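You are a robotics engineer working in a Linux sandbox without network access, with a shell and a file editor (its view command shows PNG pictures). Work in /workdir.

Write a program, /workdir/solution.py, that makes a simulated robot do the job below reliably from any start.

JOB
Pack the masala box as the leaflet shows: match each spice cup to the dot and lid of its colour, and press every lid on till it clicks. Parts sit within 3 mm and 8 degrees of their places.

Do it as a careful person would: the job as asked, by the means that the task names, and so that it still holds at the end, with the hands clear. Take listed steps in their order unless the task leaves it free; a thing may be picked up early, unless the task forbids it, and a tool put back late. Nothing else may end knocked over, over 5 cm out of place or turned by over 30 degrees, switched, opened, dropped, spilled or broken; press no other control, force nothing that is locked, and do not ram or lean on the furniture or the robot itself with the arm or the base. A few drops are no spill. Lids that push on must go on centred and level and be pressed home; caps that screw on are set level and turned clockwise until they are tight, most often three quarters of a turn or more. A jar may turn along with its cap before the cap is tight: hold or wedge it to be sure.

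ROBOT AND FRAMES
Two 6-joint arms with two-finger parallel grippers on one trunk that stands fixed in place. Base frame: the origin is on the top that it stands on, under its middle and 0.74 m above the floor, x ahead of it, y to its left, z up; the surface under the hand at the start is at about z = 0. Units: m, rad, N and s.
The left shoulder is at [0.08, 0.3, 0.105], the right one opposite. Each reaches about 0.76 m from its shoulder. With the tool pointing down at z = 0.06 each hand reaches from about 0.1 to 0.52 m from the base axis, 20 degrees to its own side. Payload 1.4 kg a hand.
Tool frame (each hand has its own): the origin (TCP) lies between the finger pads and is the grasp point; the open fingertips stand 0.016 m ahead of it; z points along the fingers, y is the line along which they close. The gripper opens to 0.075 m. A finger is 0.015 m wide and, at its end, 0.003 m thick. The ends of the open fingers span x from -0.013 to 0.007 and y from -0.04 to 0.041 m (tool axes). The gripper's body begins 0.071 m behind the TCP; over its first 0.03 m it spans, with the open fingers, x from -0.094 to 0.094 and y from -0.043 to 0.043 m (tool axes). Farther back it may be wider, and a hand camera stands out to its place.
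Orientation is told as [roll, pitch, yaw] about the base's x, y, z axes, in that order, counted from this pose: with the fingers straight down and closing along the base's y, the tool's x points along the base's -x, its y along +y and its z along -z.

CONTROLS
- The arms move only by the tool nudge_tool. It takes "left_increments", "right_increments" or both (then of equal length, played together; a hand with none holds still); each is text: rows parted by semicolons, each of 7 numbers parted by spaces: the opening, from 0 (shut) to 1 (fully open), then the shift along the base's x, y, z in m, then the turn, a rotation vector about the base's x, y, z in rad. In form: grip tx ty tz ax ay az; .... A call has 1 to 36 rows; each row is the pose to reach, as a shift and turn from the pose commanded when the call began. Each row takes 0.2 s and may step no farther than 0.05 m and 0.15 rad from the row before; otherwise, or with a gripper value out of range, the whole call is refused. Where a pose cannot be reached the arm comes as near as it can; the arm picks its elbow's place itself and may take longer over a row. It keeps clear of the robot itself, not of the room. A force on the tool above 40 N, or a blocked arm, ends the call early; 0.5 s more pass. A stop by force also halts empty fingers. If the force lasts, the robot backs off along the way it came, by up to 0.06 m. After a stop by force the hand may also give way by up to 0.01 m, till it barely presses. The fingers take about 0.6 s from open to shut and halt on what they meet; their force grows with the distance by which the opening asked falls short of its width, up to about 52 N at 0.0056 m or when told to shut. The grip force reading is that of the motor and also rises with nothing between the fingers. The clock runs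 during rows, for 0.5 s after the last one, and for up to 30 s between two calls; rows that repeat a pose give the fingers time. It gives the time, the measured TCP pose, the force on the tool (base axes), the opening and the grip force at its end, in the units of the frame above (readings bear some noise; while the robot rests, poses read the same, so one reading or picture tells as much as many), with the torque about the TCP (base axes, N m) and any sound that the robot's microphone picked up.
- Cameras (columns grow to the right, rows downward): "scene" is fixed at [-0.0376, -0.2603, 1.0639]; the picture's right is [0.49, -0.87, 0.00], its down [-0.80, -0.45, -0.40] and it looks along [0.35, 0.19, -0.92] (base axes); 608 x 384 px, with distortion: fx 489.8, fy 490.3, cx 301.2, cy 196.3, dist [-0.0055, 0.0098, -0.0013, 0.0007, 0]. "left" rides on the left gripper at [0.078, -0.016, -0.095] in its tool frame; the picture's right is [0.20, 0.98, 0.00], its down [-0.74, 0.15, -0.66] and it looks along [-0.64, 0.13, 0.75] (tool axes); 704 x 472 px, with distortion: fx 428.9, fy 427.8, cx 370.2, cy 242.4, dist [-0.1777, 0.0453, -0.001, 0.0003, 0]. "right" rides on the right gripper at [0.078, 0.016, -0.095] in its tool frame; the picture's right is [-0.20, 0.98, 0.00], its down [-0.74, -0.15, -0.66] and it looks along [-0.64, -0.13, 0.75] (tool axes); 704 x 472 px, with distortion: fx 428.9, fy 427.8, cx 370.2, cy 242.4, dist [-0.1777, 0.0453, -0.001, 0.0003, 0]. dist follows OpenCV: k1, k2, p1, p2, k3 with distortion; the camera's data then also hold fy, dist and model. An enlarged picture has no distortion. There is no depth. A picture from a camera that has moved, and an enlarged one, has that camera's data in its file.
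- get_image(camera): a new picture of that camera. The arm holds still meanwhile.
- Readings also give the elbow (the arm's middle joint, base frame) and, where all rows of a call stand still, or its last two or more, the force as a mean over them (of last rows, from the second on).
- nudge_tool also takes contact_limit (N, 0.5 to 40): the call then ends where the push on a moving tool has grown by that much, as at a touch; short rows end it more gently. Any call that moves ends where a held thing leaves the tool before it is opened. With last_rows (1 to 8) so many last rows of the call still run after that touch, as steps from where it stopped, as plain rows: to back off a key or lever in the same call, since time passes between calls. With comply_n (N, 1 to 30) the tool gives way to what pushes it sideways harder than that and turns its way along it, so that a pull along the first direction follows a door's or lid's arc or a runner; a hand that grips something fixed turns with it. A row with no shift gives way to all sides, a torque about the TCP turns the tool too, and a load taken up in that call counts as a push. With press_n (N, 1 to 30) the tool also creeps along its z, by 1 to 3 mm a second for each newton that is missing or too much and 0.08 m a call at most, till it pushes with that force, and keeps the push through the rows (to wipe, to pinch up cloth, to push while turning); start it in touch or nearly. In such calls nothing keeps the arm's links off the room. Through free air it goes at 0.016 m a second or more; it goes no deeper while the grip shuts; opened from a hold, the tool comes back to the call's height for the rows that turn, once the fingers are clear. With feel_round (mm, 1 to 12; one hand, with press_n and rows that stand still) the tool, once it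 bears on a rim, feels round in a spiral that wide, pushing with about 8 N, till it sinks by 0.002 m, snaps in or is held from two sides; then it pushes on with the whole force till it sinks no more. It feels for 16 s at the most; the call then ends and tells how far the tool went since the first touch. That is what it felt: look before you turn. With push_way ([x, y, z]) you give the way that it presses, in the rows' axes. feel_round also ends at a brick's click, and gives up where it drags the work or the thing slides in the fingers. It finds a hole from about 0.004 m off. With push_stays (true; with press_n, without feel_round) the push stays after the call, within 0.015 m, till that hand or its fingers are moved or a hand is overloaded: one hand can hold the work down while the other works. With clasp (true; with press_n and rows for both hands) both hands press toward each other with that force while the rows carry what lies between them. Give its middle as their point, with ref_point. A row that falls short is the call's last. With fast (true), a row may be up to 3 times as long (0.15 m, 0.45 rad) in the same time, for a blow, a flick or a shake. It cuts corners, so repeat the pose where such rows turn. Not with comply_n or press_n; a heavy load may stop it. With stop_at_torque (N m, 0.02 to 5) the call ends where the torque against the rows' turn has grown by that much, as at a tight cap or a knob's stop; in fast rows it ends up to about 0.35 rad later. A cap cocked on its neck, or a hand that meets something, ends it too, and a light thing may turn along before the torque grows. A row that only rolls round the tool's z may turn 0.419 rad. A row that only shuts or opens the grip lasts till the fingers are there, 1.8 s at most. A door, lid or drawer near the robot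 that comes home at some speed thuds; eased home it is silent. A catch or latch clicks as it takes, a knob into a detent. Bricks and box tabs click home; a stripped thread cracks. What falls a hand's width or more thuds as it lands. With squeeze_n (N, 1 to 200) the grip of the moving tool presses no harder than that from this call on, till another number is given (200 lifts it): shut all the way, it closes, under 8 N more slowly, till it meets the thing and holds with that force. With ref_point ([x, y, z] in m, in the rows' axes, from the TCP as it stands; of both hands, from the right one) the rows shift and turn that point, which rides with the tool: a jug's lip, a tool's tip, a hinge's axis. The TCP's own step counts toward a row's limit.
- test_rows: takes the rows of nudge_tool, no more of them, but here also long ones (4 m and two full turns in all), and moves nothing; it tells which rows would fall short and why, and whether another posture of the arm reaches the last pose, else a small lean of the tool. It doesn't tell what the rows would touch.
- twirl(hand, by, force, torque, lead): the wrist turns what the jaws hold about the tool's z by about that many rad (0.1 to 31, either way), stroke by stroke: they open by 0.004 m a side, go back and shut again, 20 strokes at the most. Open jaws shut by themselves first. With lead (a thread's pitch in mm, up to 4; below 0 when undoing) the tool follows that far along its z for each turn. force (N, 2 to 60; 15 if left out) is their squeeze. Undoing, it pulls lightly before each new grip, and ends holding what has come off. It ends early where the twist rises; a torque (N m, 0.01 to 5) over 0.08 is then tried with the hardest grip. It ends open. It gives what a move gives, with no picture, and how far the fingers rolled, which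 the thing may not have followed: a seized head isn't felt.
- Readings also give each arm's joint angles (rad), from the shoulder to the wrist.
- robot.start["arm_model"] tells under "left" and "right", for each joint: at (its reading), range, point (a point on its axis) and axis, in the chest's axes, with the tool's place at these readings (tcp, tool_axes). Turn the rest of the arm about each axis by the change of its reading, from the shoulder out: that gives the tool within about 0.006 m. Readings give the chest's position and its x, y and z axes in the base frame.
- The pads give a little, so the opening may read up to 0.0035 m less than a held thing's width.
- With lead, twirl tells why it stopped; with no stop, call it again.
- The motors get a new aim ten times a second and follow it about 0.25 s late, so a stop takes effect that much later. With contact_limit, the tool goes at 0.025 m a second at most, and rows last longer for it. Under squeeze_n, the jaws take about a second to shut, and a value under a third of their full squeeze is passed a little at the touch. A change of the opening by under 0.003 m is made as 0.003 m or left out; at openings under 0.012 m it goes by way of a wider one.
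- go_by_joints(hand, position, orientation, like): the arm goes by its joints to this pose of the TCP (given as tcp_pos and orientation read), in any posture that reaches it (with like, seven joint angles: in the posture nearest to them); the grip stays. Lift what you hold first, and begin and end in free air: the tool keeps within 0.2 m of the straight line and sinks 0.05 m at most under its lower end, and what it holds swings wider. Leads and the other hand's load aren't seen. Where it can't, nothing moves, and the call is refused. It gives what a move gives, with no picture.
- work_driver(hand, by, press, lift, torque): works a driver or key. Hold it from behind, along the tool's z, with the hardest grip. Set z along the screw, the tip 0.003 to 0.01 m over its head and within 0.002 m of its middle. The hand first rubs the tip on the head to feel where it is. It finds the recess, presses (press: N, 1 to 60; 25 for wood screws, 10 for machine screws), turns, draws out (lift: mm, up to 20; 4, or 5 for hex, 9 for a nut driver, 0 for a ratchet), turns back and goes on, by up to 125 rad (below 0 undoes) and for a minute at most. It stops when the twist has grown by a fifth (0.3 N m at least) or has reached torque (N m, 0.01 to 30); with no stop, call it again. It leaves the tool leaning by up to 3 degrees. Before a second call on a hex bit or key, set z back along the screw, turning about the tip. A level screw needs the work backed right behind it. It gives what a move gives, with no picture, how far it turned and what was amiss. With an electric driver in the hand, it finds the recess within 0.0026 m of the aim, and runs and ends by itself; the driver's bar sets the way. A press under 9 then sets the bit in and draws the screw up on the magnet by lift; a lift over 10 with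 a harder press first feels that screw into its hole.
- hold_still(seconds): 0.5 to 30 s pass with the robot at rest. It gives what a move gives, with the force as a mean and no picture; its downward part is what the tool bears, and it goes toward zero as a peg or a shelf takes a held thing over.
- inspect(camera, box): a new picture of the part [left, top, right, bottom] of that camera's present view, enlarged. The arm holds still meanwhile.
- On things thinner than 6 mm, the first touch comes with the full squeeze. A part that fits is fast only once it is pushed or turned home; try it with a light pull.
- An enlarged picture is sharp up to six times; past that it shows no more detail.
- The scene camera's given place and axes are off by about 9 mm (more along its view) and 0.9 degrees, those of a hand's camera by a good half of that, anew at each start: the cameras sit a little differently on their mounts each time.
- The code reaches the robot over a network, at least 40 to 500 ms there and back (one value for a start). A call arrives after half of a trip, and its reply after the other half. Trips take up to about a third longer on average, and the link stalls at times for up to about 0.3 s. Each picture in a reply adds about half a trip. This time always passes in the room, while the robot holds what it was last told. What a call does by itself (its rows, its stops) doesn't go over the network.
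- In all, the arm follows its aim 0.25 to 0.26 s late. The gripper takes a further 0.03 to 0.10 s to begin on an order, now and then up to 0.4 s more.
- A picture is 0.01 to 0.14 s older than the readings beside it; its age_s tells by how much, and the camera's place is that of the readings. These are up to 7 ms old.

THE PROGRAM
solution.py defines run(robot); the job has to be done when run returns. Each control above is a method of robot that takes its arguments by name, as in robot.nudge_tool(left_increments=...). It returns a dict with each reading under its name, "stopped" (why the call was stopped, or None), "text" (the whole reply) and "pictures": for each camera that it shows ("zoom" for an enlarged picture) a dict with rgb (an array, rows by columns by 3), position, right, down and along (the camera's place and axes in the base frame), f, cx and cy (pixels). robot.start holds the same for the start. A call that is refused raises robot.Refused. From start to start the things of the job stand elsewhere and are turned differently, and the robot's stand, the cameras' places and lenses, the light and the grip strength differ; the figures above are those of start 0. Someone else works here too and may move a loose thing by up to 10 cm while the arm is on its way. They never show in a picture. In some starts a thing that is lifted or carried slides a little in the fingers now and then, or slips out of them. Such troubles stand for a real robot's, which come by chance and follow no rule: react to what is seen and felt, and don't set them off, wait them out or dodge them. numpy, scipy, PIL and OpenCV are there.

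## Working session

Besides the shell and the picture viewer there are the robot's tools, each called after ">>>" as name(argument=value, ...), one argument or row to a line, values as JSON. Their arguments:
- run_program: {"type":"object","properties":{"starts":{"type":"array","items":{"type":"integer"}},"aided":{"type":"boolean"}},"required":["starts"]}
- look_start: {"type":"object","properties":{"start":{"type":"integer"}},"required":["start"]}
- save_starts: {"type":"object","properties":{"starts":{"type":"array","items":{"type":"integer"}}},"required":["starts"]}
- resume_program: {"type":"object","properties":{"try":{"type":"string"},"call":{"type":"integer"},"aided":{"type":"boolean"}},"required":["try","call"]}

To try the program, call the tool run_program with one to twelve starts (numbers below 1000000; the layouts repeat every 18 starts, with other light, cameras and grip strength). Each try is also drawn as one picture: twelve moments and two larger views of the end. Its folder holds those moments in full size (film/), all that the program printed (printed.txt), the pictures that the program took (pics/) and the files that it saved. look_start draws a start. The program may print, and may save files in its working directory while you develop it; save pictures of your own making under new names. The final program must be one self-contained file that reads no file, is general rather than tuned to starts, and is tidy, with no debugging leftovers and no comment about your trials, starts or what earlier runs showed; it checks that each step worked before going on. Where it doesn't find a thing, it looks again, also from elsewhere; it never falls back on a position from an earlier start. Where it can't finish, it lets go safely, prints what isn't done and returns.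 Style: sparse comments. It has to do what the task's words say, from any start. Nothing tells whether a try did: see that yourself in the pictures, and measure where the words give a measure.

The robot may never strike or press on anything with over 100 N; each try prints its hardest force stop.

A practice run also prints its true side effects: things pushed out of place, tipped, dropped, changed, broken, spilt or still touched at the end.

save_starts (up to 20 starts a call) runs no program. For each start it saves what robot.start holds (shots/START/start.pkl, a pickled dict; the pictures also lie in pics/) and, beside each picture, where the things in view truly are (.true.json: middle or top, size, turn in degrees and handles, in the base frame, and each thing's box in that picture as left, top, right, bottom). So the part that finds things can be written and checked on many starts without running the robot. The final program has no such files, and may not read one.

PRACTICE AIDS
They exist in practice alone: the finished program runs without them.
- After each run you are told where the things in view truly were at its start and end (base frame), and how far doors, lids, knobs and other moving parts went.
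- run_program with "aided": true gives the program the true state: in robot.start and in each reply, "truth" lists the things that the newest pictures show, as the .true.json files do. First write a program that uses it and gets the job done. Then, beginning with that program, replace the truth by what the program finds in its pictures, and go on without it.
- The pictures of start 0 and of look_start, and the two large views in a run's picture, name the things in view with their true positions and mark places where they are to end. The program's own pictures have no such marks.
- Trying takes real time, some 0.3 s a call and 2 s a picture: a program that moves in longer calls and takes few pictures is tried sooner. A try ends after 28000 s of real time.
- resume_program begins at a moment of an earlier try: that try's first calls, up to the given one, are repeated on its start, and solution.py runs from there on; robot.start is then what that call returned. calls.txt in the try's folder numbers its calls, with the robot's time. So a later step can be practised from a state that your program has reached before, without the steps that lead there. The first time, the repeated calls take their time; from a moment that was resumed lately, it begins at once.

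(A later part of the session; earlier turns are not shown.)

```bash
cd /workdir && cat src/e_find.py src/f_space.py src/g_world.py
```

```text
# ---------------------------------------------------------------- finding things

Outline = namedtuple('Outline', 'pts px normal colour trust seen')
Fit = namedtuple('Fit', 'T quality seen proof info', defaults=(0.0, 0.0, 0.0, None))
NOTHING = np.zeros((0, 11))
GREY, WOOD, TABLE = np.array([[0.04, 0.11], [0.24, 0.28], [-0.11, 0.11]])
SURFACES = [(len(PAINTS), BOARD), (len(PAINTS) + 1, 0.0)]


def ramp(x, zero, one):
    return np.clip((x - zero) / (one - zero), 0, 1)


def find_grey(views):
    """A camera's colour cast, from the wood of the board."""
    ratios = np.vstack([v.tones[::4, ::4, 1:].reshape(-1, 2) for v in views])
    wood = GREY + WOOD
    for width in (0.1, 0.07, 0.05, 0.04):
        w = np.exp(-0.5 * (norm(ratios - wood) / width) ** 2) + 1e-12
        wood = w @ ratios / w.sum()
    return wood - WOOD


def classify(view, grey):
    """Per pixel, the odds of each part colour and of bare board or table."""
    light, ratios = view.tones[..., 0], view.tones[..., 1:] - np.float32(grey)
    strength = np.hypot(ratios[..., 0], ratios[..., 1])
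    hue = np.degrees(np.arctan2(ratios[..., 1], ratios[..., 0]))

    def vivid(middle, width, weak, full):
        return ramp(abs((hue - middle + 180) % 360 - 180), width + 6, width - 6) * ramp(strength, weak, full)

    def near(centre, radius):
        return ramp(np.hypot(ratios[..., 0] - centre[0], ratios[..., 1] - centre[1]), 1.3 * radius, 0.7 * radius)

    bare = [near(WOOD, 0.11), near(TABLE, 0.08)]
    ground = np.maximum(*bare) * (1 - view.hand_mask)
    sums = cv2.resize(np.dstack([ground * light, ground]), None, fx=0.125, fy=0.125, interpolation=cv2.INTER_AREA)
    sums = cv2.GaussianBlur(sums, (0, 0), 6) + 0.1 * sums.mean((0, 1)) + 1e-4 * np.array([np.median(light), 1])
    light = light - cv2.resize(sums[..., 0] / sums[..., 1], tuple(view.size))
    ground = ground * ramp(light, -0.7, -0.45)
    plain = ramp(strength, 0.4, 0.27) * (1 - ground)
    odds = {'yellow': vivid(83, 15, 0.3, 0.55), 'orange': vivid(50, 17, 0.45, 0.62), 'red': vivid(4, 22, 0.2, 0.4),
            'green': vivid(132, 32, 0.25, 0.42), 'blue': vivid(235, 45, 0.12, 0.28),
            'teak': vivid(49, 13, 0.4, 0.52) * ramp(strength, 0.95, 0.78),
            'white': plain * ramp(light, -0.35, 0.0), 'black': plain * ramp(light, -0.1, -0.4)}
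    view.odds = np.array([odds[c] for c in PAINTS] + [np.minimum(b, ground) for b in bare], np.float32)


def outline(view, shape, T, others=NOTHING, spacing=5.0):
    """A shape's edge points that are in sight, with their pixels, outward normals and inner colours."""
    eye = apply(inv(T), view.eye)
    rows = []
    for ring in shape.rings:
        centre = np.array([*ring.centre, ring.z])
        to_eye = eye - centre
        density = view.f[0] / max(norm(to_eye), 0.05) / spacing
        a = np.linspace(0, 2 * np.pi, int(np.clip(6.3 * ring.radius * density, 12, 240)), endpoint=False)
        if ring.form == 'flanks':
            off = norm(to_eye[:2])
            count = int(ring.height * density * off / norm(to_eye)) if off > ring.radius else 0
            turn = np.arccos(min(1.0, ring.radius / max(off, 1e-9)))
            out = np.repeat([rz(s * turn) @ unit(to_eye * [1, 1, 0]) for s in (1, -1)], count, 0)
            rise = np.tile(np.linspace(0, ring.height, count + 2)[1:-1], 2)
            pts, along = centre + ring.radius * out + rise[:, None] * UP, UP + 0 * out
        elif ring.form == 'oval':
            out, size = np.c_[0 * a, np.cos(a), np.sin(a)], np.array([0, ring.radius, ring.height])
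            pts, along = centre + size * out, unit(size * np.cross([1, 0, 0], out))
        else:
            out = np.c_[np.cos(a), np.sin(a), 0 * a]
            if ring.form in ('near', 'far'):
                out = out[(out @ to_eye > ring.radius) == (ring.form == 'near')]
            grazed = unit(to_eye[2] * out - (out @ to_eye - ring.radius)[:, None] * UP)
            pts, along = centre + ring.radius * out + ring.height * grazed, np.cross(UP, out)
            out = -out if ring.form == 'hole' else out
        colour = -1 if ring.colour is None else PAINTS.index(ring.colour)
        rows.append((pts, along, out, np.full(len(pts), colour), np.full(len(pts), ring.trust)))
    pts, along, out, colour, trust = (np.concatenate(column) for column in zip(*rows))
    pts, along, out = apply(T, pts), along @ T[:3, :3].T, out @ T[:3, :3].T
    own = ~hidden(pts, view.eye, solids(shape, T), -0.0012)
    ok = own & view.sees(pts) & ~hidden(pts, view.eye, others, 0.001)
    pts, px = pts[ok], view.project(pts[ok])
    normal = unit((view.project(pts + 1e-4 * along[ok]) - px)[:, ::-1] * [1, -1])
    normal *= np.sign(((view.project(pts + 1e-4 * out[ok]) - px) * normal).sum(1))[:, None]
    return Outline(pts, px, normal, colour[ok], trust[ok], ok.sum() / max(own.sum(), 1))


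def fit(view, shape, T, turn, slide, sigmas=(4, 3, 2, 1.5, 1.2), others=NOTHING, axes=np.eye(3)):
    """Fits a shape's edges; turn (rad) and slide (m) say how far it may be from T, about and along these axes."""
    prior = np.kron(np.eye(2), axes) / np.r_[np.broadcast_to(turn, 3), np.broadcast_to(slide, 3)]
    expected, prior = T, prior @ prior.T
    for sigma in sigmas:
        line = outline(view, shape, T, others)
        if len(line.pts) < 12:
            return Fit(T)
        gap, weight = find_edges(view, line.px, line.normal, sigma, line.colour)
        G = ((view.project(line.pts + 1e-5 * np.eye(3)[:, None]) - line.px) * line.normal).sum(-1).T / 1e-5
        J, x, off = np.c_[np.cross(line.pts - T[:3, 3], G), G], np.zeros(6), between(expected, T)
        for _ in range(5):
            w = line.trust * weight / (1 + ((gap - J @ x) / (0.5 * sigma)) ** 2) / sigma ** 2
            info = J.T @ (J * w[:, None])
            x = np.linalg.solve(info + prior, J.T @ (w * gap) - prior @ off)
        T = moved(T, x)
    support = weight * np.exp(-((gap - J @ x) / (1.5 / line.trust ** 0.25)) ** 2)
    proof = (support - 0.3).sum() * norm(T[:3, 3] - view.eye) / view.f[0] / 0.03
    return Fit(T, float(np.average(support, weights=line.trust)), line.seen, float(proof), info)


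def slide_match(view, shape, T, reach, others=NOTHING):
    """Slides a shape across the picture, at its own height, to where its colours and edges fit best."""
    line = outline(view, shape, T, others, 8.0)
    if len(line.pts) < 10:
        return 0.0, T
    mid, step = line.pts.mean(0), max(0.002, reach / 10)
    moves = grid(*[np.arange(-reach, reach + 1e-6, step)] * 2, [0])
    px = line.px + (view.project(mid + moves) - view.project(mid))[:, None]
    across = line.normal * max(1.5, 0.7 * step * view.f[0] / norm(mid - view.eye))
    change = norm(sample(view.tones, px + across) - sample(view.tones, px - across))
    score = change / (change + 0.3)
    for index in set(line.colour) - {-1}:
        m = line.colour == index
        inner, outer = (sample(view.odds[index], px[:, m] + s * 1.5 * across[m]) for s in (-1, 1))
        score[:, m] = 0.5 * score[:, m] * (1 + inner) + 0.5 * (inner - outer)
    score = np.average(score, 1, np.sqrt(line.trust))
    return float(score.max()), shift(*moves[score.argmax()]) @ T


def match_small(view, shape, p, others, guess=None):
    """The best pose of a cup or lid that shows near p, standing or leaning."""
    half = shift(0, 0, shape.drums[0].top / 2)

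    def refine(T):
        return fit(view, shape, T, 0.15, (0.01, 0.01, 0.003), others=others)

    def merit(f):
        return f.proof - 0.1 * tilt(f.T) if f.seen else -9

    leans = [np.eye(3)] + [rot(0.37 * np.array([np.cos(a), np.sin(a), 0])) for a in np.arange(8) * np.pi / 4]
    tries = [slide_match(view, shape, pose(R, p) @ inv(half), 0.025, others) for R in leans]
    tries = tries[:1] + sorted(tries[1:], key=lambda t: -t[0])[:2]
    if guess is not None:
        tries.append(slide_match(view, shape, guess, 0.006, others))
    best = max([refine(T) for score, T in tries if score > 0.3], key=merit, default=Fit(shift(*p)))
    if best.quality > 0.3:
        nod = unit(np.cross(UP, p - view.eye))
        again = [moved(best.T @ half, np.r_[a * nod, 0, 0, 0]) @ inv(half) for a in (-0.16, 0.16)]
        best = max([best] + [refine(slide_match(view, shape, T, 0.004, others)[1]) for T in again], key=merit)
    return best


def top_view(view, maps, low, high, z, step):
    """Maps laid onto a level plane, with the plane's points; zero where out of sight."""
    xs, ys = np.arange(low[0], high[0], step), np.arange(low[1], high[1], step)
    pts = grid(xs, ys, [z]).reshape(len(xs), len(ys), 3)
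    px, ok = view.project(pts), view.sees(pts)
    return [sample(m, px) * ok for m in maps], pts


def spots(view, colour, low, high):
    """Places where a colour gathers over about a cup's width."""
    (flat,), pts = top_view(view, [view.odds[COLOURS.index(colour)]], low, high, 0.027, 0.004)
    blob = cv2.GaussianBlur(flat, (0, 0), 4.5) - 0.8 * cv2.GaussianBlur(flat, (0, 0), 12)
    peaks = (blob == cv2.dilate(blob, np.ones((9, 9)))) & (blob > 0.12)
    return pts[peaks][np.argsort(-blob[peaks])][:6]


def find_box(view, low, high, packed=()):
    """How many of the seats' colours show in their pattern, and the box's pose."""
    step, vivid = 0.004, [c for c in COLOURS if c != 'white']
    maps = {}
    for colour in vivid:
        z = BOARD + (0.04 if ('cup', colour) in packed else 0.004)
        (flat,), pts = top_view(view, [view.odds[PAINTS.index(colour)]], low - 0.07, high + 0.07, z, step)
        maps[colour] = np.minimum(cv2.GaussianBlur(flat, (0, 0), 2.5) - 0.5 * cv2.GaussianBlur(flat, (0, 0), 8), 0.6)
    best = (0.0, np.eye(4))
    for yaw in np.radians(np.arange(0, 360, 6)):
        score = 0
        for colour in vivid:
            dx, dy, _ = rz(yaw) @ SEATS[colour] / step
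            score = score + cv2.warpAffine(maps[colour], np.float32([[1, 0, -dy], [0, 1, -dx]]), flat.shape[::-1])
        if score.max() / 0.6 > best[0]:
            best = (score.max() / 0.6, pose(rz(yaw), [*pts.reshape(-1, 3)[score.argmax(), :2], BOARD]))
    return best


def disc(radius, step, inner=0.0):
    n = int(radius / step) + 1
    r = norm(grid(*[np.arange(-n, n + 1)] * 2)).reshape(2 * n + 1, -1) * step
    kernel = ((r <= radius) & (r >= inner)).astype(np.float32)
    return kernel / kernel.sum()


def cover_spots(view, low, high):
    """Places with a black knob in the middle of a bright band."""
    step, white, black = 0.004, view.odds[PAINTS.index('white')], view.odds[PAINTS.index('black')]
    (band,), pts = top_view(view, [white], low - 0.1, high + 0.1, BOARD + 0.035, step)
    (knob,), _ = top_view(view, [black], low - 0.1, high + 0.1, BOARD + 0.047, step)
    score = (cv2.filter2D(band, -1, disc(0.101, step, 0.088)) - 0.5 * cv2.filter2D(band, -1, disc(0.125, step, 0.11))
             + 0.3 * (cv2.filter2D(knob, -1, disc(0.014, step)) - cv2.filter2D(knob, -1, disc(0.045, step, 0.03))))
    peaks = (score == cv2.dilate(score, np.ones((9, 9)))) & (score > 0.15)
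    peaks &= ((pts[..., :2] > low) & (pts[..., :2] < high - [0.07, 0])).all(-1) & view.sees(pts)
    return pts[peaks][np.argsort(-score[peaks])][:3]


def match_cover(view, p, others=NOTHING):
    shape, half = shape_of('cover'), shift(0, 0, 0.035)
    leans = [np.eye(3)] + [rot(0.1 * np.array([np.cos(a), np.sin(a), 0])) for a in np.arange(6) * np.pi / 3]
    tries = [slide_match(view, shape, pose(R, [p[0], p[1], BOARD + 0.035 - k * 0.003]) @ inv(half), 0.016, others)
             for k, R in zip([0] + [1] * 6, leans)]
    fits = [fit(view, shape, T, 0.05, (0.01, 0.01, 0.003), (5, 4, 3, 2, 1.5, 1.2), others)
            for _, T in sorted(tries, key=lambda t: -t[0])[:3]]
    return max(fits, key=lambda f: f.proof)


def spoon_spots(view, low, high):
    """Places where the spoon's wood shows along a thin upright."""
    teak = view.odds[PAINTS.index('teak')]
    score = 0
    for z, width in ((0.011, 3.0), (0.035, 1.2), (0.05, 1.2), (0.08, 3.0)):
        (flat,), pts = top_view(view, [teak], low, high, BOARD + z, 0.002)
        score = score + cv2.GaussianBlur(flat, (0, 0), width) - cv2.GaussianBlur(flat, (0, 0), 4 * width)
    peaks = (score == cv2.dilate(score, np.ones((15, 15)))) & (score > 0.4)
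    return pts[peaks][np.argsort(-score[peaks])][:4]


def match_spoon(view, p, others=NOTHING):
    """The spoon in its stub, with x across its bowl; it faces the robot unless it is plainly turned."""
    spoon, stub = shape_of('spoon'), shape_of('stub')

    def refine(yaw):
        T = slide_match(view, joined(spoon, stub), pose(rz(yaw), [p[0], p[1], BOARD]), 0.012, others)[1]
        T = fit(view, joined(spoon, stub), T, (0.01, 0.01, 0.002), (0.01, 0.01, 0.001), (3, 2, 1.5, 1.2), others).T
        return fit(view, spoon, T, 1e-4, 1e-5, (1.2,), np.vstack([others, solids(stub, T)]))

    fits = [refine(yaw) for yaw in np.radians([0, 30, -30, 60, -60, 90])]
    return max(fits, key=lambda f: f.proof + 0.1 * (f is fits[0]))


def match_held(view, shape, tool, T, slide, others=NOTHING):
    """A part between the pads, where it may have swung about the line of the grip, or slid by about that much."""
    pivot = shift(*apply(inv(T) @ tool, PAD))
    shape = joined(Shape([], []), shape, -pivot[:3, 3])

    def refine(start, sigmas):
        return fit(view, shape, start, (0.02, 0.2, 0.02), (0.006, 0.001, slide), sigmas, others, tool[:3, :3])

    best = refine(T @ pivot, (6, 4, 3, 2, 1.5, 1.2))
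    if best.quality < 0.5:
        ways = grid(np.arange(-0.6, 0.61, 0.1), np.arange(-0.008, 0.0081, 0.004), np.arange(-slide, 0.0151, 0.003))
        tries = [moved(T @ pivot, np.r_[a * tool[:3, 1], tool[:3, :3] @ [x, 0, z]]) for a, x, z in ways]
        scores = [slide_match(view, shape, start, 0, others)[0] for start in tries]
        fits = [best] + [refine(tries[k], (5, 4, 3, 2, 1.5, 1.2)) for k in np.argsort(scores)[-4:]]
        best = max(fits, key=lambda f: f.proof + 0.05 * (f is best))
    return best._replace(T=best.T @ inv(pivot))


def match(view, name, p, others, guess=None):
    if name[1]:
        return match_small(view, shape_of(*name), p, others, guess)
    return match_cover(view, p, others) if name[0] == 'cover' else match_spoon(view, p, others)


# ---------------------------------------------------------------- room to move

TALL = 0.15


def hull(hand, width):
    """Balls (x, y, z, radius) that fill the hand."""
    balls = [[0.083, -0.016 * SIDE[hand], -0.11, 0.02], [0.045, 0, -0.11, 0.02], [-0.044, 0, -0.17, 0.045]]
    balls += [[x, y, -0.094, 0.023] for x in (-0.075, -0.035, 0.005) for y in (-0.023, 0.023)]
    for z in (0.0147, 0.011, 0.007, 0.002, -0.004, -0.012, -0.022, -0.034, -0.048, -0.06):
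        back, thick = (np.interp(-z, -FINGER[:, 0], FINGER[:, k]) for k in (1, 2))
        balls += [[x, s * (width + thick) / 2, z, thick / 2] for s in (1, -1)
                  for x in np.linspace(back + thick / 2, FINGER_FRONT - thick / 2, 5)]
    return np.array(balls)


def skin(kind, T):
    """Points (as balls) on the rim and underside of a part."""
    a = np.linspace(0, 2 * np.pi, 30, endpoint=False)
    out = np.c_[np.cos(a), np.sin(a), 0 * a]
    body = shape_of(kind).drums[0]
    pts = [k * body.radius * out for k in (0.3, 0.55, 0.8, 1)] + [body.radius * out + body.top * UP]
    return np.pad(apply(T, np.vstack(pts)), ((0, 0), (0, 1)))


def slab(top):
    return np.array([[0, 0, 0, 0, 0, 1, 2.0, -1, top, 0, 1]])


def fixtures(box):
    """The table, the robot's own feet and pole, and the leaflet that leans behind the box."""
    posts = [[x, y, 0, 0, 0, 1, r, 0, top, 0, 1] for x, y, r, top in
             [(0.06, 0.3, 0.06, 0.165), (0.06, -0.3, 0.06, 0.165), (0, 0, 0.035, 1.0), (0, 0, 0.07, 0.03)]]
    leaflet = [box[0, 3] + 0.183, box[1, 3], 0.135, *unit([1, 0, -0.52]), 0.24, 0, 0.02, 0, 1]
    return np.vstack([slab(0.005), posts, leaflet])


def clearance(balls, T, S):
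    """For each pose of the balls, their least distance from the solids."""
    centre = T[..., :3, 3].reshape(-1, 3)
    S = np.vstack([slab(-0.5), S[norm(S[:, None, :2] - centre[:, :2]).min(1) - S[:, 6] < 0.2]])
    pts = balls[:, :3] @ T[..., :3, :3].swapaxes(-1, -2) + T[..., None, :3, 3]
    z = pts @ S[:, 3:6].T - (S[:, :3] * S[:, 3:6]).sum(1)
    square = (pts ** 2).sum(-1)[..., None] - 2 * pts @ S[:, :3].T + (S[:, :3] ** 2).sum(1)
    side = np.sqrt(np.maximum(square - z * z, 0)) - S[:, 6]
    side = np.where((S[:, 9] > 0) & (S[:, 6] > 0.05), abs(side + 0.001) - 0.001, side)
    end = np.maximum(S[:, 7] - z, z - S[:, 8])
    gap = np.where((side > 0) & (end > 0), np.hypot(side, end), np.maximum(side, end))
    return (gap.min(-1) - balls[:, 3]).min(-1)


def to_polar(hand, T):
    """The wrist's reach and bearing, the tool's height, and its yaw (from that bearing), pitch and roll."""
    R = T[:3, :3] @ DOWN
    w = T[:3, 3] - R @ HAND - [0.06, 0.3 * SIDE[hand], 0]
    bearing = np.arctan2(w[1], w[0])
    return np.r_[norm(w[:2]), bearing, T[2, 3], Rotation.from_matrix(rz(-bearing) @ R).as_euler('ZYX')]


def from_polar(hand, c):
    R = rz(c[1] + c[3]) @ ry(c[4]) @ rx(c[5])
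    xy = rz(c[1])[:2, 0] * c[0] + (R @ HAND)[:2] + [0.06, 0.3 * SIDE[hand]]
    return pose(R @ DOWN, [*xy, c[2]])


def sweep(hand, a, b, step):
    """Poses from polar a (left out) to polar b, no more than step apart."""
    probe = [from_polar(hand, c) for c in np.linspace(a, b, 7)]
    moves = np.array([between(A, B) for A, B in zip(probe, probe[1:])])
    count = int(np.ceil(6 * max(norm(moves[:, 3:]).max() / step, norm(moves[:, :3]).max() / 0.11, 0.01)))
    return [from_polar(hand, c) for c in np.linspace(a, b, count + 1)[1:]]


def line(A, B, step, turn=0.11):
    x = between(A, B)
    count = int(np.ceil(max(norm(x[3:]) / step, norm(x[:3]) / turn, 0.01)))
    return [moved(A, x * k / count) for k in range(1, count + 1)]


def slimmed(S, balls, ends, margin):
    """The solids, with each tall post made just thin enough for the ends of a way to keep the margin from it."""
    S = S.copy()
    for k in np.flatnonzero(S[:, 8] > TALL):
        S[k, 6] -= max(margin + 0.002 - clearance(balls, ends, S[k:k + 1]).min(), 0)
    return S


def route(model, balls, A, B, S, margin):
    """Polar corners of the lowest way up from A, across and down to B, and by how much it falls short of the margin."""
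    hand, a, b = model.hand, to_polar(model.hand, A), to_polar(model.hand, B)

    def raised(c, level, ease, nods=(0,)):
        tries = [[c[0] + out, c[1], max(level, c[2]), c[3], c[4] - nod, c[5]]
                 for nod in nods for out in sorted(np.arange(-28, 13) * 0.005, key=abs)]
        T = np.array([from_polar(hand, t) for t in tries])
        free = clearance(balls, T, crowd[crowd[:, 8] > TALL]) > margin
        return np.array(tries[np.argmax(2 * (model.ease(T) > ease) + free)])

    def shortfall(way, solid, need):
        T = [T for start, end in zip(way, way[1:]) for T in sweep(hand, start, end, 0.012)]
        gap = clearance(balls, np.array([from_polar(hand, way[0])] + T), solid).min()
        return max(need - gap, 0.0) + (model.ease(np.array(T)).min() < 0)

    ends = np.array([A, B])
    need, ease = np.minimum(clearance(balls, ends, S) - 0.002, 0.01), np.minimum(model.ease(ends) - 0.001, 0.04)
    best = (None, np.inf)
    for posts, bends in product((S, slimmed(S, balls, ends, margin)), (0, 3)):
        crowd = np.vstack([posts, slab(BOARD + 0.04)])
        for level in np.arange(min(a[2], b[2]), 0.24, 0.008):
            up, over = raised(a, level, ease[0]), raised(b, level, ease[1])
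            via = [raised(c, level, 0.1, (0, 0.15, 0.3, 0.45)) for c in np.linspace(up, over, bends + 2)[1:-1]]
            way = [a, up, *via, over, b]
            short = shortfall(way[:2], S, need[0]) + shortfall(way[1:-1], crowd, margin) + shortfall(way[-2:], S, need[1])
            if short == 0:
                return way, short
            if short < best[1] - 0.001:
                best = (way, short)
    return best


# ---------------------------------------------------------------- what is known of the table

PARTS = [(kind, colour) for kind in ('cup', 'lid') for colour in COLOURS] + [('cover', None), ('spoon', None)]
MIDDLE = {'cup': 0.018, 'lid': 0.0046, 'cover': 0.035, 'spoon': 0.05}
Sighting = namedtuple('Sighting', 'name T proof sharpness')


def body_of(name):
    return joined(shape_of('spoon'), shape_of('stub')) if name[0] == 'spoon' else shape_of(*name)


def middle_of(name, T):
    return apply(T, MIDDLE[name[0]] * UP)


def overlap(a, b):
    reach = [shape_of(s.name[0]).drums[0].radius for s in (a, b)]
    return norm((middle_of(a.name, a.T) - middle_of(b.name, b.T))[:2]) < max(reach) + 0.2 * min(reach)


class World:
    def __init__(self, box):
        self.box = box
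        self.fixed = fixtures(box)
        self.low, self.high = box[:2, 3] - [0.35, 0.55], box[:2, 3] + [0.2, 0.55]
        self.surveyed = False
        self.packed = set()
        self.sightings = []
        self.loose, self.last_seen, self.handled = {}, {}, set()
        self.cells = grid(*[np.arange(a, b, 0.005) for a, b in zip(self.low, self.high)])
        self.ground = 0.0

    def solids(self, without=None):
        loose = [solids(body_of(name), T) for name, T in self.loose.items() if name != without]
        inside = [solids(shape_of(*name), self.goal(name)) for name in self.packed if name != without]
        return np.vstack([self.fixed, solids(shape_of('box'), self.box), *loose, *inside])

    def obstacles(self, without=None):
        return np.vstack([self.solids(without), slab(0.005 if self.surveyed else TALLEST)])

    def goal(self, name):
        return self.box @ shift(*place_of(name))

    def leads(self, view):
        """Names and places that are worth a fit in this picture; a part that was handled may lie in or on the box."""
        area = (self.low, self.high)
        found = [((kind, c), p) for c in COLOURS for p in spots(view, c, *area) for kind in ('cup', 'lid')]
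        found += [(('cover', None), p) for p in cover_spots(view, *area)]
        found += [(('spoon', None), np.r_[p[:2], BOARD + MIDDLE['spoon']]) for p in spoon_spots(view, *area)]
        for name, p in found:
            for foot in (0, 0.008, 0.04) if name in self.handled else (0,):
                q = view.level(p, BOARD + foot + MIDDLE[name[0]])
                if name not in self.packed and (norm(q[:2] - self.box[:2, 3]) < 0.11) == (foot > 0):
                    yield name, q

    def credible(self, name, f):
        """Whether a fit is good and leaves the part clear of what else is there."""
        point, middle = np.zeros((1, 4)), shift(*middle_of(name, f.T))
        if name[1] and norm((middle - self.box)[:2, 3]) < 0.1:
            inside = [solids(shape_of(*other), self.goal(other)) for other in self.packed]
            if f.proof < 0.2 or clearance(point, middle, np.vstack([NOTHING, *inside])) < -0.005:
                return False
        good = f.quality > (0.3 if name[0] == 'spoon' else 0.42) and f.seen > 0.35
        return good and clearance(point, middle, self.fixed[1:]) > 0.005

    def observe(self, view, reach, wanted=None):
        """Fits the loose parts within reach of a camera and updates the sightings; returns the wanted part's fit."""
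        def in_range(p):
            return norm(p - view.eye) < reach and view.sees(p[None])[0] and not hidden(p[None], view.eye, self.fixed, 0)

        old = [s for s in self.sightings if in_range(middle_of(s.name, s.T))]
        tasks = [(s.name, middle_of(s.name, s.T), s) for s in old]
        for name, p in self.leads(view):
            if in_range(p) and not any(name == other and norm(p - q) < 0.02 for other, q, _ in tasks):
                tasks.append((name, p, None))
        self.sightings = [s for s in self.sightings if not any(s is o for o in old)]
        S, fits = self.solids(), []
        for name, p, before in tasks:
            others = S[norm(S[:, :2] - p[:2]) > (0.07 if name[0] == 'cover' else 0.035)]
            f = match(view, name, p, others, before and before.T)
            new = Sighting(name, f.T, f.proof, f.proof / norm(p - view.eye) ** 2)
            good = self.credible(name, f)
            if good and name == wanted:
                fits.append(f)
            if before and good and overlap(new, before):
                faded = before._replace(sharpness=0.7 * before.sharpness)
                sharper = max(new, faded, key=lambda s: s.sharpness)
                self.sightings.append(sharper._replace(proof=0.7 * before.proof + new.proof))
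                continue
            if good:
                self.sightings.append(new)
            if before and outline(view, body_of(name), before.T, others).seen < 0.7:
                self.sightings.append(before)
        self.resolve()
        self.map_ground(view)
        fits = [f for f in fits if wanted in self.loose and norm((f.T - self.loose[wanted])[:3, 3]) < 0.02]
        return max(fits, key=lambda f: f.proof, default=None)

    def resolve(self):
        """Of sightings that exclude each other, the best proven one counts."""
        chosen = []
        for s in sorted(self.sightings, key=lambda s: -s.proof):
            if s.name not in self.packed and not any(s.name == c.name or overlap(s, c) for c in chosen):
                chosen.append(s)
        self.loose = {s.name: s.T for s in chosen}
        self.last_seen.update({name: T[:3, 3] for name, T in self.loose.items()})

    def forget(self, name):
        gone = Sighting(name, self.loose[name], 0, 0) if name in self.loose else None
        self.sightings = [s for s in self.sightings if s.name != name and not (gone and overlap(s, gone))]
        self.resolve()

    def expect(self, name, T):
        self.forget(name)
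        self.sightings.append(Sighting(name, T, 1.0, 0.0))
        self.resolve()

    def map_ground(self, view):
        """Notes where the bare board and the bare table show."""
        maps = [top_view(view, [view.odds[k]], self.low, self.high, z, 0.005)[0][0] for k, z in SURFACES]
        self.ground = np.maximum(self.ground, maps)

    def still_free(self, view, spot, name, others):
        """Whether a part's spot looks bare; if not, it is struck off the map."""
        radius = shape_of(*name).drums[0].radius
        pts = spot[:3, 3] + radius * np.array([p for p in grid(*[np.linspace(-1, 1, 13)] * 2, [0]) if norm(p) <= 1])
        pts = pts[view.sees(pts) & ~hidden(pts, view.eye, np.vstack([self.solids(), others]), 0.004)]
        if len(pts) < 10 or sample(view.odds[len(PAINTS):].max(0), view.project(pts)).mean() > 0.6:
            return True
        self.ground[:, (norm(self.cells - spot[:2, 3]) < radius).reshape(self.ground.shape[1:])] = 0
        return False

    def free_spots(self, name):
        """Level places where a part can stand with room around it."""
        radius, S = shape_of(name[0]).drums[0].radius, self.solids(name)
        S = S[(S[:, 8] > 0.006) & (S[:, 5] > 0.5)]
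        room = (norm(self.cells[:, None] - S[:, :2]) - S[:, 6]).min(1) - radius
        found = []
        for seen, (_, z) in zip(self.ground, SURFACES):
            ok = (cv2.filter2D(seen, -1, disc(radius + 0.012, 0.005)).ravel() > 0.9) & (room > 0.012)
            found.append(np.c_[self.cells[ok], np.full(ok.sum(), z), room[ok]])
        return np.vstack(found)
```

```bash
cd /workdir && cat src/h_arm.py src/i_plan.py src/j_scout.py
```

```text
# ---------------------------------------------------------------- moving an arm

class Mishap(Exception):
    """A step went wrong in a way that a fresh look may mend."""


Load = namedtuple('Load', 'name T')
Photo = namedtuple('Photo', 'picture joints width')
ROWS = 18


class Link:
    """The robot, with its latest readings."""

    def __init__(self, robot):
        self.robot, self.reply, self.clicks = robot, robot.start, 0

    def act(self, control, **arguments):
        try:
            self.reply = getattr(self.robot, control)(**arguments)
        except self.robot.Refused as refusal:
            raise Mishap('a move was refused (%s)' % refusal) from refusal
        self.clicks += any(row.startswith('heard') and ('snap' in row or 'click' in row)
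                           for row in self.reply['text'].splitlines())
        return self.reply

    def picture(self, camera):
        return self.robot.get_image(camera=camera)['pictures'][camera]


class Arm:
    def __init__(self, link, hand):
        self.link, self.hand = link, hand
        self.model, self.mount, self.grey = Model(hand), MOUNT[hand], GREY
        self.opening, self.load = OPEN, None
        # The reading that the present command stands for; the rows of a call count from it.
        self.aim = self.reading

    @property
    def reading(self):
        return read_pose(self.link.reply, self.hand)

    @property
    def joints(self):
        return ik(self.hand, self.reading)

    @property
    def T(self):
        return self.model.tool(self.joints)

    @property
    def width(self):
        return self.link.reply[self.hand + '_width']

    @property
    def lean(self):
        axis = self.load.T[:3, 2]
        return np.array([np.arctan2(-axis[0], -axis[2]), np.arcsin(axis[1])])

    def held(self):
        return solids(shape_of(*self.load.name), self.T @ self.load.T) if self.load else NOTHING

    def balls(self):
        if self.load is None:
            return hull(self.hand, self.opening)
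        return np.vstack([hull(self.hand, self.width), skin(self.load.name[0], self.load.T)])

    def aims(self, poses):
        """The readings at which the tool is truly in these poses."""
        aims = [fk(self.hand, self.model.joints(T)) for T in poses]
        if not np.isfinite(aims).all():
            raise Mishap('a pose is out of reach')
        return aims

    def rows(self, aims):
        moves = [between(self.aim, T) for A, B in zip([self.aim] + aims, aims) for T in line(A, B, 0.048, 0.125)]
        text = '; '.join(' '.join('%.5f' % v for v in (self.opening / OPEN, *x[3:], *x[:3])) for x in moves)
        return {self.hand + '_increments': text}

    def reaches(self, poses):
        return 'fall short' not in self.link.robot.test_rows(**self.rows(self.aims(poses)))['text']

    def send(self, aims, **options):
        """Plays rows and returns why they stopped, if they did. Half of a small miss is put down to chance."""
        stopped = self.link.act('nudge_tool', **self.rows(aims), **options)['stopped']
        miss = between(aims[-1], self.reading)
        self.aim = moved(aims[-1], miss if stopped or norm(miss[3:]) > 0.004 else miss / 2)
        if self.load and not self.holds():
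            raise Mishap('it slipped out of the fingers')
        return stopped

    def follow(self, poses):
        for first in range(0, len(poses), ROWS):
            stopped = self.send(self.aims(poses[first:first + ROWS]))
            if stopped:
                raise Mishap('the hand was %s' % stopped)

    def press(self, force):
        """Pushes straight down, then takes most of the push off again."""
        if not self.send([self.aim] * 12, press_n=force, push_way=[0, 0, -1]):
            self.send([lifted(self.aim, 0.006), lifted(self.aim, 0.012)])

    def lower(self, T, force):
        """Goes down to a pose until something is felt, and returns the height that is left."""
        aims = self.aims(line(self.T, T, 0.003))
        while aims and not self.send(aims[:ROWS], contact_limit=force):
            aims = aims[ROWS:]
        return self.T[2, 3] - T[2, 3]

    def holds(self):
        reply, grip = self.link.reply, GRIPS[self.load.name[0]]
        return self.width > 0.4 * grip.width and reply[self.hand + '_grasp_force'] > 3 and 'left the tool' not in reply['text']

    def glide(self, T, step=0.015):
        self.follow(line(self.T, T, step))

    def settle(self, T, point=np.zeros(3), within=0.0007, tries=3):
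        """Corrects what friction and sag have left at a point (tool axes), and returns the distance that remains."""
        for tried in range(tries + 1):
            gap = norm(apply(self.T, point) - apply(T, point))
            if tried == tries or gap < within and norm(between(self.T, T)[:3]) < 0.015:
                return gap
            self.follow([T])

    def way_to(self, T, S, margin=0.022, land=True):
        """The poses of a free way to T, or to a pose above it; None if there is none."""
        corners, short = route(self.model, self.balls(), self.T, T, S, margin)
        if short > 0.7 * margin:
            return None
        poses = []
        for a, b in zip(corners, corners[1:] if land else corners[1:-1]):
            if norm(b - a) > 1e-6:
                poses += poses[-1:] + sweep(self.hand, a, b, 0.03 if self.load else 0.04)
        return poses

    def travel(self, T, S, land=True):
        poses = self.way_to(T, S, land=land)
        if poses is None:
            raise Mishap('there is no free way')
        self.follow(poses)

    def grip(self, opening, **options):
        self.opening = opening
        self.send([self.aim] * 2, **options)

    def snap(self):
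        return self.develop(Photo(self.link.picture(self.hand), self.joints, self.width))

    def develop(self, photo):
        view = View(photo.picture)
        view.photo, view.T = photo, self.model.tool(photo.joints) @ self.mount
        view.mask_fingers(self.mount, photo.width)
        classify(view, self.grey)
        return view

    def viewpoint(self, target, S, distance, slant, turn):
        """The cost and pose of a free view of the target from about this distance and slant, turned by about turn."""
        ray = self.mount[:3, :3] @ unit([0, -0.17, 1])
        ways = grid(np.arange(-1.75, 1.8, 0.25), np.arange(-0.4, 0.65, 0.1), [0.7, 0.85, 1, 1.15, 1.4, 1.7])
        R = np.array([tool_axes(heading(self.hand, target) + yaw, pitch) for yaw, pitch, _ in ways])
        T = np.tile(np.eye(4), (len(ways), 1, 1))
        T[:, :3, :3], T[:, :3, 3] = R, target - (R @ ray) * distance * ways[:, 2:] - R @ self.mount[:3, 3]
        cost = abs(np.arccos(-(R @ ray)[:, 2]) - slant) + 1.5 * abs(ways[:, 2] - 1) + 0.5 * abs(ways[:, 0] - turn)
        order = [k for k, ease in zip(np.argsort(cost), self.model.ease(T[np.argsort(cost)])) if ease > 0.1]
        balls = hull(self.hand, OPEN)
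        return next(((cost[k], T[k]) for k in order if clearance(balls, T[k], S) > 0.025), (np.inf, None))

    def outlooks(self, cells, S):
        """Free poses high over the table, and how well each shows each point of a grid."""
        ways = grid(np.arange(0.14, 0.45, 0.06), np.arange(-1.2, 1.3, 0.2), [0.15, 0.19], np.arange(-1.5, 1.6, 0.5),
                    [-0.3, 0, 0.3], [0])
        poses = np.array([from_polar(self.hand, c) for c in ways])
        poses = poses[self.model.ease(poses) > 0.1]
        poses = poses[clearance(hull(self.hand, OPEN), poses, S) > 0.025]
        view, screens = View(self.link.robot.start['pictures'][self.hand]), S[(S[:, 6] > 0.05) & (S[:, 6] < 1)]
        view.mask_fingers(self.mount, OPEN)
        pts, shown = cells.reshape(-1, 3), []
        for T in poses:
            view.T = T @ self.mount
            sharp = view.sees(pts) * ramp(norm(pts - view.eye), 0.5, 0.33)
            sharp[sharp > 0] *= ~hidden(pts[sharp > 0], view.eye, screens, 0)
            shown.append(cv2.erode(sharp.reshape(cells.shape[:2]), np.ones((3, 3))).ravel())
        return poses, np.array(shown)

    def rest_pose(self):
        side = SIDE[self.hand]
        return pose(tool_axes(0.7 * side, 0.15), [0.26, 0.47 * side, 0.17])


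# ---------------------------------------------------------------- choosing grasps

# height: of the pads on the part; approach, release: openings; hover, entry: heights over the part's place;
# slide: how freely a picture may move the part between the pads.
Grip = namedtuple('Grip', 'height width approach release squeeze hover entry slide')
GRIPS = {'cup': Grip(0.024, 0.052, 0.07, 0.057, 25, 0.046, 0.009, 0.006),
         'lid': Grip(0.0195, 0.014, 0.036, 0.028, 40, 0.014, 0.009, 0.006),
         'cover': Grip(0.046, 0.027, 0.05, 0.045, 200, 0.02, 0.012, 0.006),
         'spoon': Grip(0.078, 0.025, 0.045, 0.042, 20, 0.033, 0.028, 0.00005)}
LEANS = np.radians(grid([-45, -32, -20, -8, 5, 13, 20, 26, 32, 42, 52], [0]))
SPOON_LEANS = np.radians(grid([-8, 2, 12, 22], [-24, -12, 0, 12, 24]))
STANDING = np.radians([-30, 38])
LOOK = shift(0, 0, -0.055)
Plan = namedtuple('Plan', 'cost arm lean yaw spot', defaults=(None,) * 4)


def grasp(kind, yaw, lean):
    """The tool's pose in a part's axes; lean is its pitch and roll."""
    R = rz(yaw) @ rx(lean[1]) @ tool_axes(0, lean[0])
    return pose(R, GRIPS[kind].height * UP - R @ PAD)


def first_lift(kind):
    return 0.032 if kind == 'spoon' else 0.018


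def rate(arm, kind, P, S, leans, hover=None, shunned=()):
    """For each lean, the cost and the yaw of the best way to take a part at P, or to lower it there from hover."""
    grip, facing = GRIPS[kind], heading(arm.hand, P[:3, 3]) - np.arctan2(P[1, 0], P[0, 0])
    yaws = np.zeros(1) if kind == 'spoon' else facing + np.radians(np.arange(-110, 111, 10))
    T = np.array([[P @ grasp(kind, yaw, lean) for yaw in yaws] for lean in leans])
    if hover is None:
        ease = arm.model.ease(np.array([T, lifted(T, first_lift(kind)), T @ LOOK])).min(0)
        checks = [(grip.approach, T), (grip.approach, T @ shift(0, 0, -0.02)), (OPEN, T @ LOOK)]
    else:
        ease = arm.model.ease(np.array([T, lifted(T, max(hover, 0.022))])).min(0)
        checks = [(grip.release, T), (grip.release, lifted(T, 0.015))]
    room, ok = np.full(ease.shape, -1.0), ease > 0.02
    if ok.any():
        room[ok] = np.min([clearance(hull(arm.hand, width), poses[ok], S) for width, poses in checks], 0)
    cost = (3 * ramp(ease, 0.2, 0.02) ** 2 + 4 * ramp(room, 0.01, 0.001) ** 2 + 0.3 * abs(yaws - facing)
            + 2 * norm(leans - [0.25, 0])[:, None])
    for hand, bad in shunned:
        alike = (norm(T[..., :3, 3] - bad[:3, 3]) < 0.02) & ((T[..., :3, :3] * bad[:3, :3]).sum((-1, -2)) > 2.85)
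        cost += 3 * alike * (hand == arm.hand)
    cost[room <= 0.001] = np.inf
    return cost.min(1), yaws[cost.argmin(1)]


def rate_place(world, arm, name, leans):
    cost, yaw = rate(arm, name[0], world.goal(name), world.obstacles(name), leans, GRIPS[name[0]].hover)
    return np.where((leans[:, 0] > -0.25) & (leans[:, 0] < STANDING[1]), cost, np.inf), yaw


def rate_spot(world, arm, name, leans, spot):
    """A steeply held part is set down leaning a little, and rights itself."""
    return rate(arm, name[0], spot, world.obstacles(name), np.clip(leans, *STANDING), 0.02)


def likely_spots(world, name, arms, near, count=6):
    """A few free spots, well apart, that these arms reach easily."""
    free = world.free_spots(name)
    rank = ramp(free[:, 3], 0.05, 0.012) + norm(free[:, :2] - near[:2]) + norm(free[:, :2] - world.box[:2, 3])
    for arm in arms:
        rank += 10 * np.maximum(abs(norm(free[:, :2] - [0.06, 0.3 * SIDE[arm.hand]]) - 0.32) - 0.08, 0)
    for _ in range(min(count, len(free))):
        spot = shift(*free[rank.argmin(), :3])
        rank[norm(free[:, :2] - spot[:2, 3]) < 0.04] += 100
        yield spot


def make_plan(world, arms, name, shunned):
    """The best grasp that takes a part to its place or, failing that, to a spot from which one does."""
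    kind, P, S = name[0], world.loose[name], world.obstacles(name)
    leans = SPOON_LEANS if kind == 'spoon' else LEANS
    picks = {arm: rate(arm, kind, P, S, leans, None, shunned) for arm in arms}
    places = {arm: rate_place(world, arm, name, leans)[0] for arm in arms}

    def best(arm, after, spot=None):
        cost = picks[arm][0] + after
        return Plan(cost.min(), arm, leans[cost.argmin()], picks[arm][1][cost.argmin()], spot)

    plans = [best(arm, places[arm]) for arm in arms]
    giver, taker = min(arms, key=lambda arm: picks[arm][0].min()), min(arms, key=lambda arm: places[arm].min())
    least = picks[giver][0].min() + places[taker].min() + 3
    if kind != 'spoon' and min(plan.cost for plan in plans) > least:
        for near in {giver, taker}:
            for spot in likely_spots(world, name, {giver, near}, P[:3, 3], 4):
                onward = (rate(taker, kind, spot, S, leans)[0] + places[taker]).min()
                plans.append(best(giver, rate_spot(world, giver, name, leans, spot)[0] + min(onward, 12) + 2, spot))
    return min(plans, key=lambda plan: plan.cost)


# ---------------------------------------------------------------- getting to know the table

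Shot = namedtuple('Shot', 'arm joints tool fit')
ANYWHERE = np.array([[0.15, -0.5], [0.65, 0.5]])


def on_board(T):
    return pose(rz(np.arctan2(T[1, 0], T[0, 0])), [*T[:2, 3], BOARD])


def spot_box(view, low, high, packed=(), others=NOTHING):
    """The box's fit, searched for over an area."""
    score, T = find_box(view, low, high, packed)
    if score < 2:
        return Fit(T)
    if norm(T[:3, 3] - view.eye) > 0.6:
        return fit(view, box_shape(packed), T, 0.02, (0.01, 0.01, 0.003), (3, 2, 1.5, 1.2), others)
    return fit(view, box_shape(packed), T, 0.1, 0.02, (8, 6, 4, 3, 2, 1.5, 1.2), others)


def calibrate(arms, shots, box):
    """Fits the arms' models and the box's pose to all pictures of the box; returns that pose and the shots that agree."""
    noise = np.diag(np.repeat([0.001, 0.0004], 3) ** 2)
    weights = [np.linalg.inv(np.linalg.cholesky(np.linalg.inv(s.fit.info + np.eye(6)) + noise)) for s in shots]

    def unpack(x):
        models = {arm: Model(arm.hand, Model.MEAN + Model.SPREAD * y) for arm, y in zip(arms, x[3:].reshape(2, -1))}
        return moved(box, 0.01 * np.r_[0, 0, x[:3], 0]), models

    def misfit(x):
        T, models = unpack(x)
        gaps = [w @ between(s.fit.T, s.tool @ inv(models[s.arm].tool(s.joints)) @ T) for s, w in zip(shots, weights)]
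        return np.r_[np.ravel(gaps), x[3:]]

    result = least_squares(misfit, np.zeros(3 + 2 * len(Model.MEAN)), loss='soft_l1', f_scale=2)
    box, models = unpack(result.x)
    for arm in arms:
        arm.model = models[arm]
    return box, [s for k, s in enumerate(shots) if abs(result.fun[6 * k:6 * k + 6]).max() < 8]


class Scout:
    def __init__(self, robot):
        self.link = Link(robot)
        self.arms = [Arm(self.link, hand) for hand in SIDE]
        self.out = set(self.arms)
        self.world = None
        self.search = None

    def obstacles(self):
        return self.world.obstacles() if self.world else slab(TALLEST)

    def clear(self, keep=None):
        """Takes the hands, all but one, to their resting places."""
        for arm in self.arms:
            if arm in self.out and arm is not keep:
                arm.travel(arm.rest_pose(), self.obstacles())
        self.out = {keep}

    def look(self, arm, T):
        """A picture from this pose, or None if there is no way to it."""
        if T is None:
            return None
        self.clear(arm)
        arm.opening = OPEN
        way = arm.way_to(T, self.obstacles())
        if way is None:
            return None
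        arm.follow(way)
        return arm.snap()

    def viewpoint(self, target, distance, slant, turn=0.0):
        """The hand that best shows a target, and its pose."""
        found = {arm: arm.viewpoint(np.asarray(target), self.obstacles(), distance, slant, turn) for arm in self.arms}
        arm = min(self.arms, key=lambda arm: found[arm][0] + 0.3 * (arm not in self.out))
        return arm, found[arm][1]

    def tour(self, count, near=None):
        """Hands and poses that show the table between them, the surroundings of a point first."""
        world = self.world
        xs, ys = (np.arange(a, b, 0.02) for a, b in zip(world.low, world.high))
        cells = grid(xs, ys, [0.03])
        off = abs(cells[:, :2] - world.box[:2, 3] - BOARD_MIDDLE) - BOARD_HALF
        interest = ramp(off.max(1), 0.1, 0.0) ** 2 * (norm(cells[:, :2] - world.box[:2, 3]) > 0.1)
        if near is not None:
            interest += 6 * np.exp(-0.5 * (norm(cells[:, :2] - near[:2]) / 0.08) ** 2)
        options = [arm.outlooks(cells.reshape(len(xs), -1, 3), self.obstacles()) for arm in self.arms]
        arms = [arm for arm, (poses, _) in zip(self.arms, options) for _ in poses]
        poses, shown = (np.concatenate(column) for column in zip(*options))
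        stops = []
        for _ in range(count):
            k = np.argmax(shown @ interest)
            stops.append((arms[k], poses[k]))
            interest *= 1 - 0.9 * shown[k]
            shown[norm(poses[:, :3, 3] - poses[k, :3, 3]) < 0.06] *= 0.5
        return stops

    def box_pictures(self):
        if self.world is None:
            yield View(self.link.robot.start['pictures']['scene'])
        self.clear()
        yield View(self.link.picture('scene'))
        for y in (-0.1, 0.1, 0.3, -0.3):
            yield self.look(*self.viewpoint([0.4, y, BOARD], 0.33, 0.6))

    def search_box(self, packed=()):
        for view in filter(None, self.box_pictures()):
            classify(view, find_grey([view]))
            found = spot_box(view, *ANYWHERE, packed)
            if found.quality > 0.45 and found.seen > 0.6:
                return on_board(found.T)
        raise Mishap('the box is not to be seen')

    def survey(self):
        """Calibrates both hands on the box and takes stock of the parts."""
        for arm in self.arms:
            arm.model = Model(arm.hand)
        self.world = world = World(self.search_box())
        shots, photos = [], {}
        for arm in sorted(self.arms, key=lambda arm: SIDE[arm.hand] * world.box[1, 3]):
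            stops = [arm.viewpoint(world.box[:3, 3], self.obstacles(), 0.23, 0.6, turn)[1] for turn in (-1.2, 0, 1.2)]
            photos[arm] = [view.photo for T in stops if (view := self.look(arm, T))]
            shots = self.learn(arm, photos[arm], shots)
        stops = self.tour(24)
        for arm, T in sorted(stops[:8], key=lambda stop: (stop[0] not in self.out, abs(stop[1][1, 3]))):
            if view := self.look(arm, T):
                photos[arm].append(view.photo)
        for arm in self.arms:
            shots = self.learn(arm, photos[arm], shots)
        world.fixed = fixtures(world.box)
        for arm in self.arms:
            for photo in photos[arm]:
                world.observe(arm.develop(photo), 0.5)
        self.search = stops[8:]
        for name in PARTS:
            self.find(name)
        world.surveyed = True

    def learn(self, arm, photos, shots):
        """Calibrates a hand's camera and arm from its photos, and returns the shots with its own renewed."""
        if len(photos) < 2:
            raise Mishap('a hand has no view of the box')
        views = [View(photo.picture) for photo in photos[:4]]
        arm.mount, arm.grey = find_mount(arm.hand, views), find_grey(views)
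        centre = self.world.box[:2, 3]
        fits = [spot_box(arm.develop(photo), centre - 0.08, centre + 0.08) for photo in photos]
        mine = [Shot(arm, photo.joints, arm.model.tool(photo.joints), f) for photo, f in zip(photos, fits)
                if f.quality > 0.5 and f.seen > 0.5]
        self.world.box, shots = calibrate(self.arms, [s for s in shots if s.arm is not arm] + mine, self.world.box)
        if sum(s.arm is arm for s in shots) < 2:
            raise Mishap('the pictures of the box do not agree')
        return shots

    def see_box(self, view, others=NOTHING):
        """The box's pose as this picture shows it, or None."""
        world, shape = self.world, box_shape(self.world.packed)
        others = np.vstack([others, *(solids(body_of(name), T) for name, T in world.loose.items())])

        def better(old, T):
            new = fit(view, shape, T, (0.004, 0.004, 0.012), (0.003, 0.003, 0.0015), others=others)
            return new if new.seen > 0.07 and new.quality > old.quality else old

        found = better(Fit(world.box), world.box)
        if found.quality < 0.42:
            found = better(found, slide_match(view, shape, world.box, 0.02, others)[1])
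        if found.quality < 0.33:
            wide = spot_box(view, world.box[:2, 3] - 0.13, world.box[:2, 3] + 0.13, world.packed, others)
            found = better(found, on_board(wide.T))
        for _ in range(2):
            if norm((found.T - world.box)[:2, 3]) > 0.0015:
                found = better(found, on_board(found.T))
        if found.quality < 0.28 or found.quality < 0.5 - found.seen:
            return None
        world.box = on_board(found.T)
        return found.T

    def find_box_again(self):
        for turn in (0, 0.8, -0.8):
            view = self.look(*self.viewpoint(self.world.box[:3, 3] + 0.02 * UP, 0.26, 0.5, turn))
            if view and self.see_box(view) is not None:
                return view
            if turn > 0:
                self.world.box = self.search_box(self.world.packed)
        raise Mishap('the box is not to be seen')

    def find(self, name):
        """Looks for a part whose place isn't known: where it was last, then all over. A search that has
        turned up a false lead goes on where it left off."""
        world, last = self.world, self.world.last_seen.get(name)
        if name not in world.loose and self.search is None:
            self.search = [] if last is None else [self.viewpoint(last, 0.26, 0.45, turn) for turn in (0, 0.8, -0.8)]
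            self.search += self.tour(16, last)
        while name not in world.loose and self.search:
            view = self.look(*self.search.pop(0))
            if view:
                world.observe(view, 0.5, name)
        return name in world.loose
```

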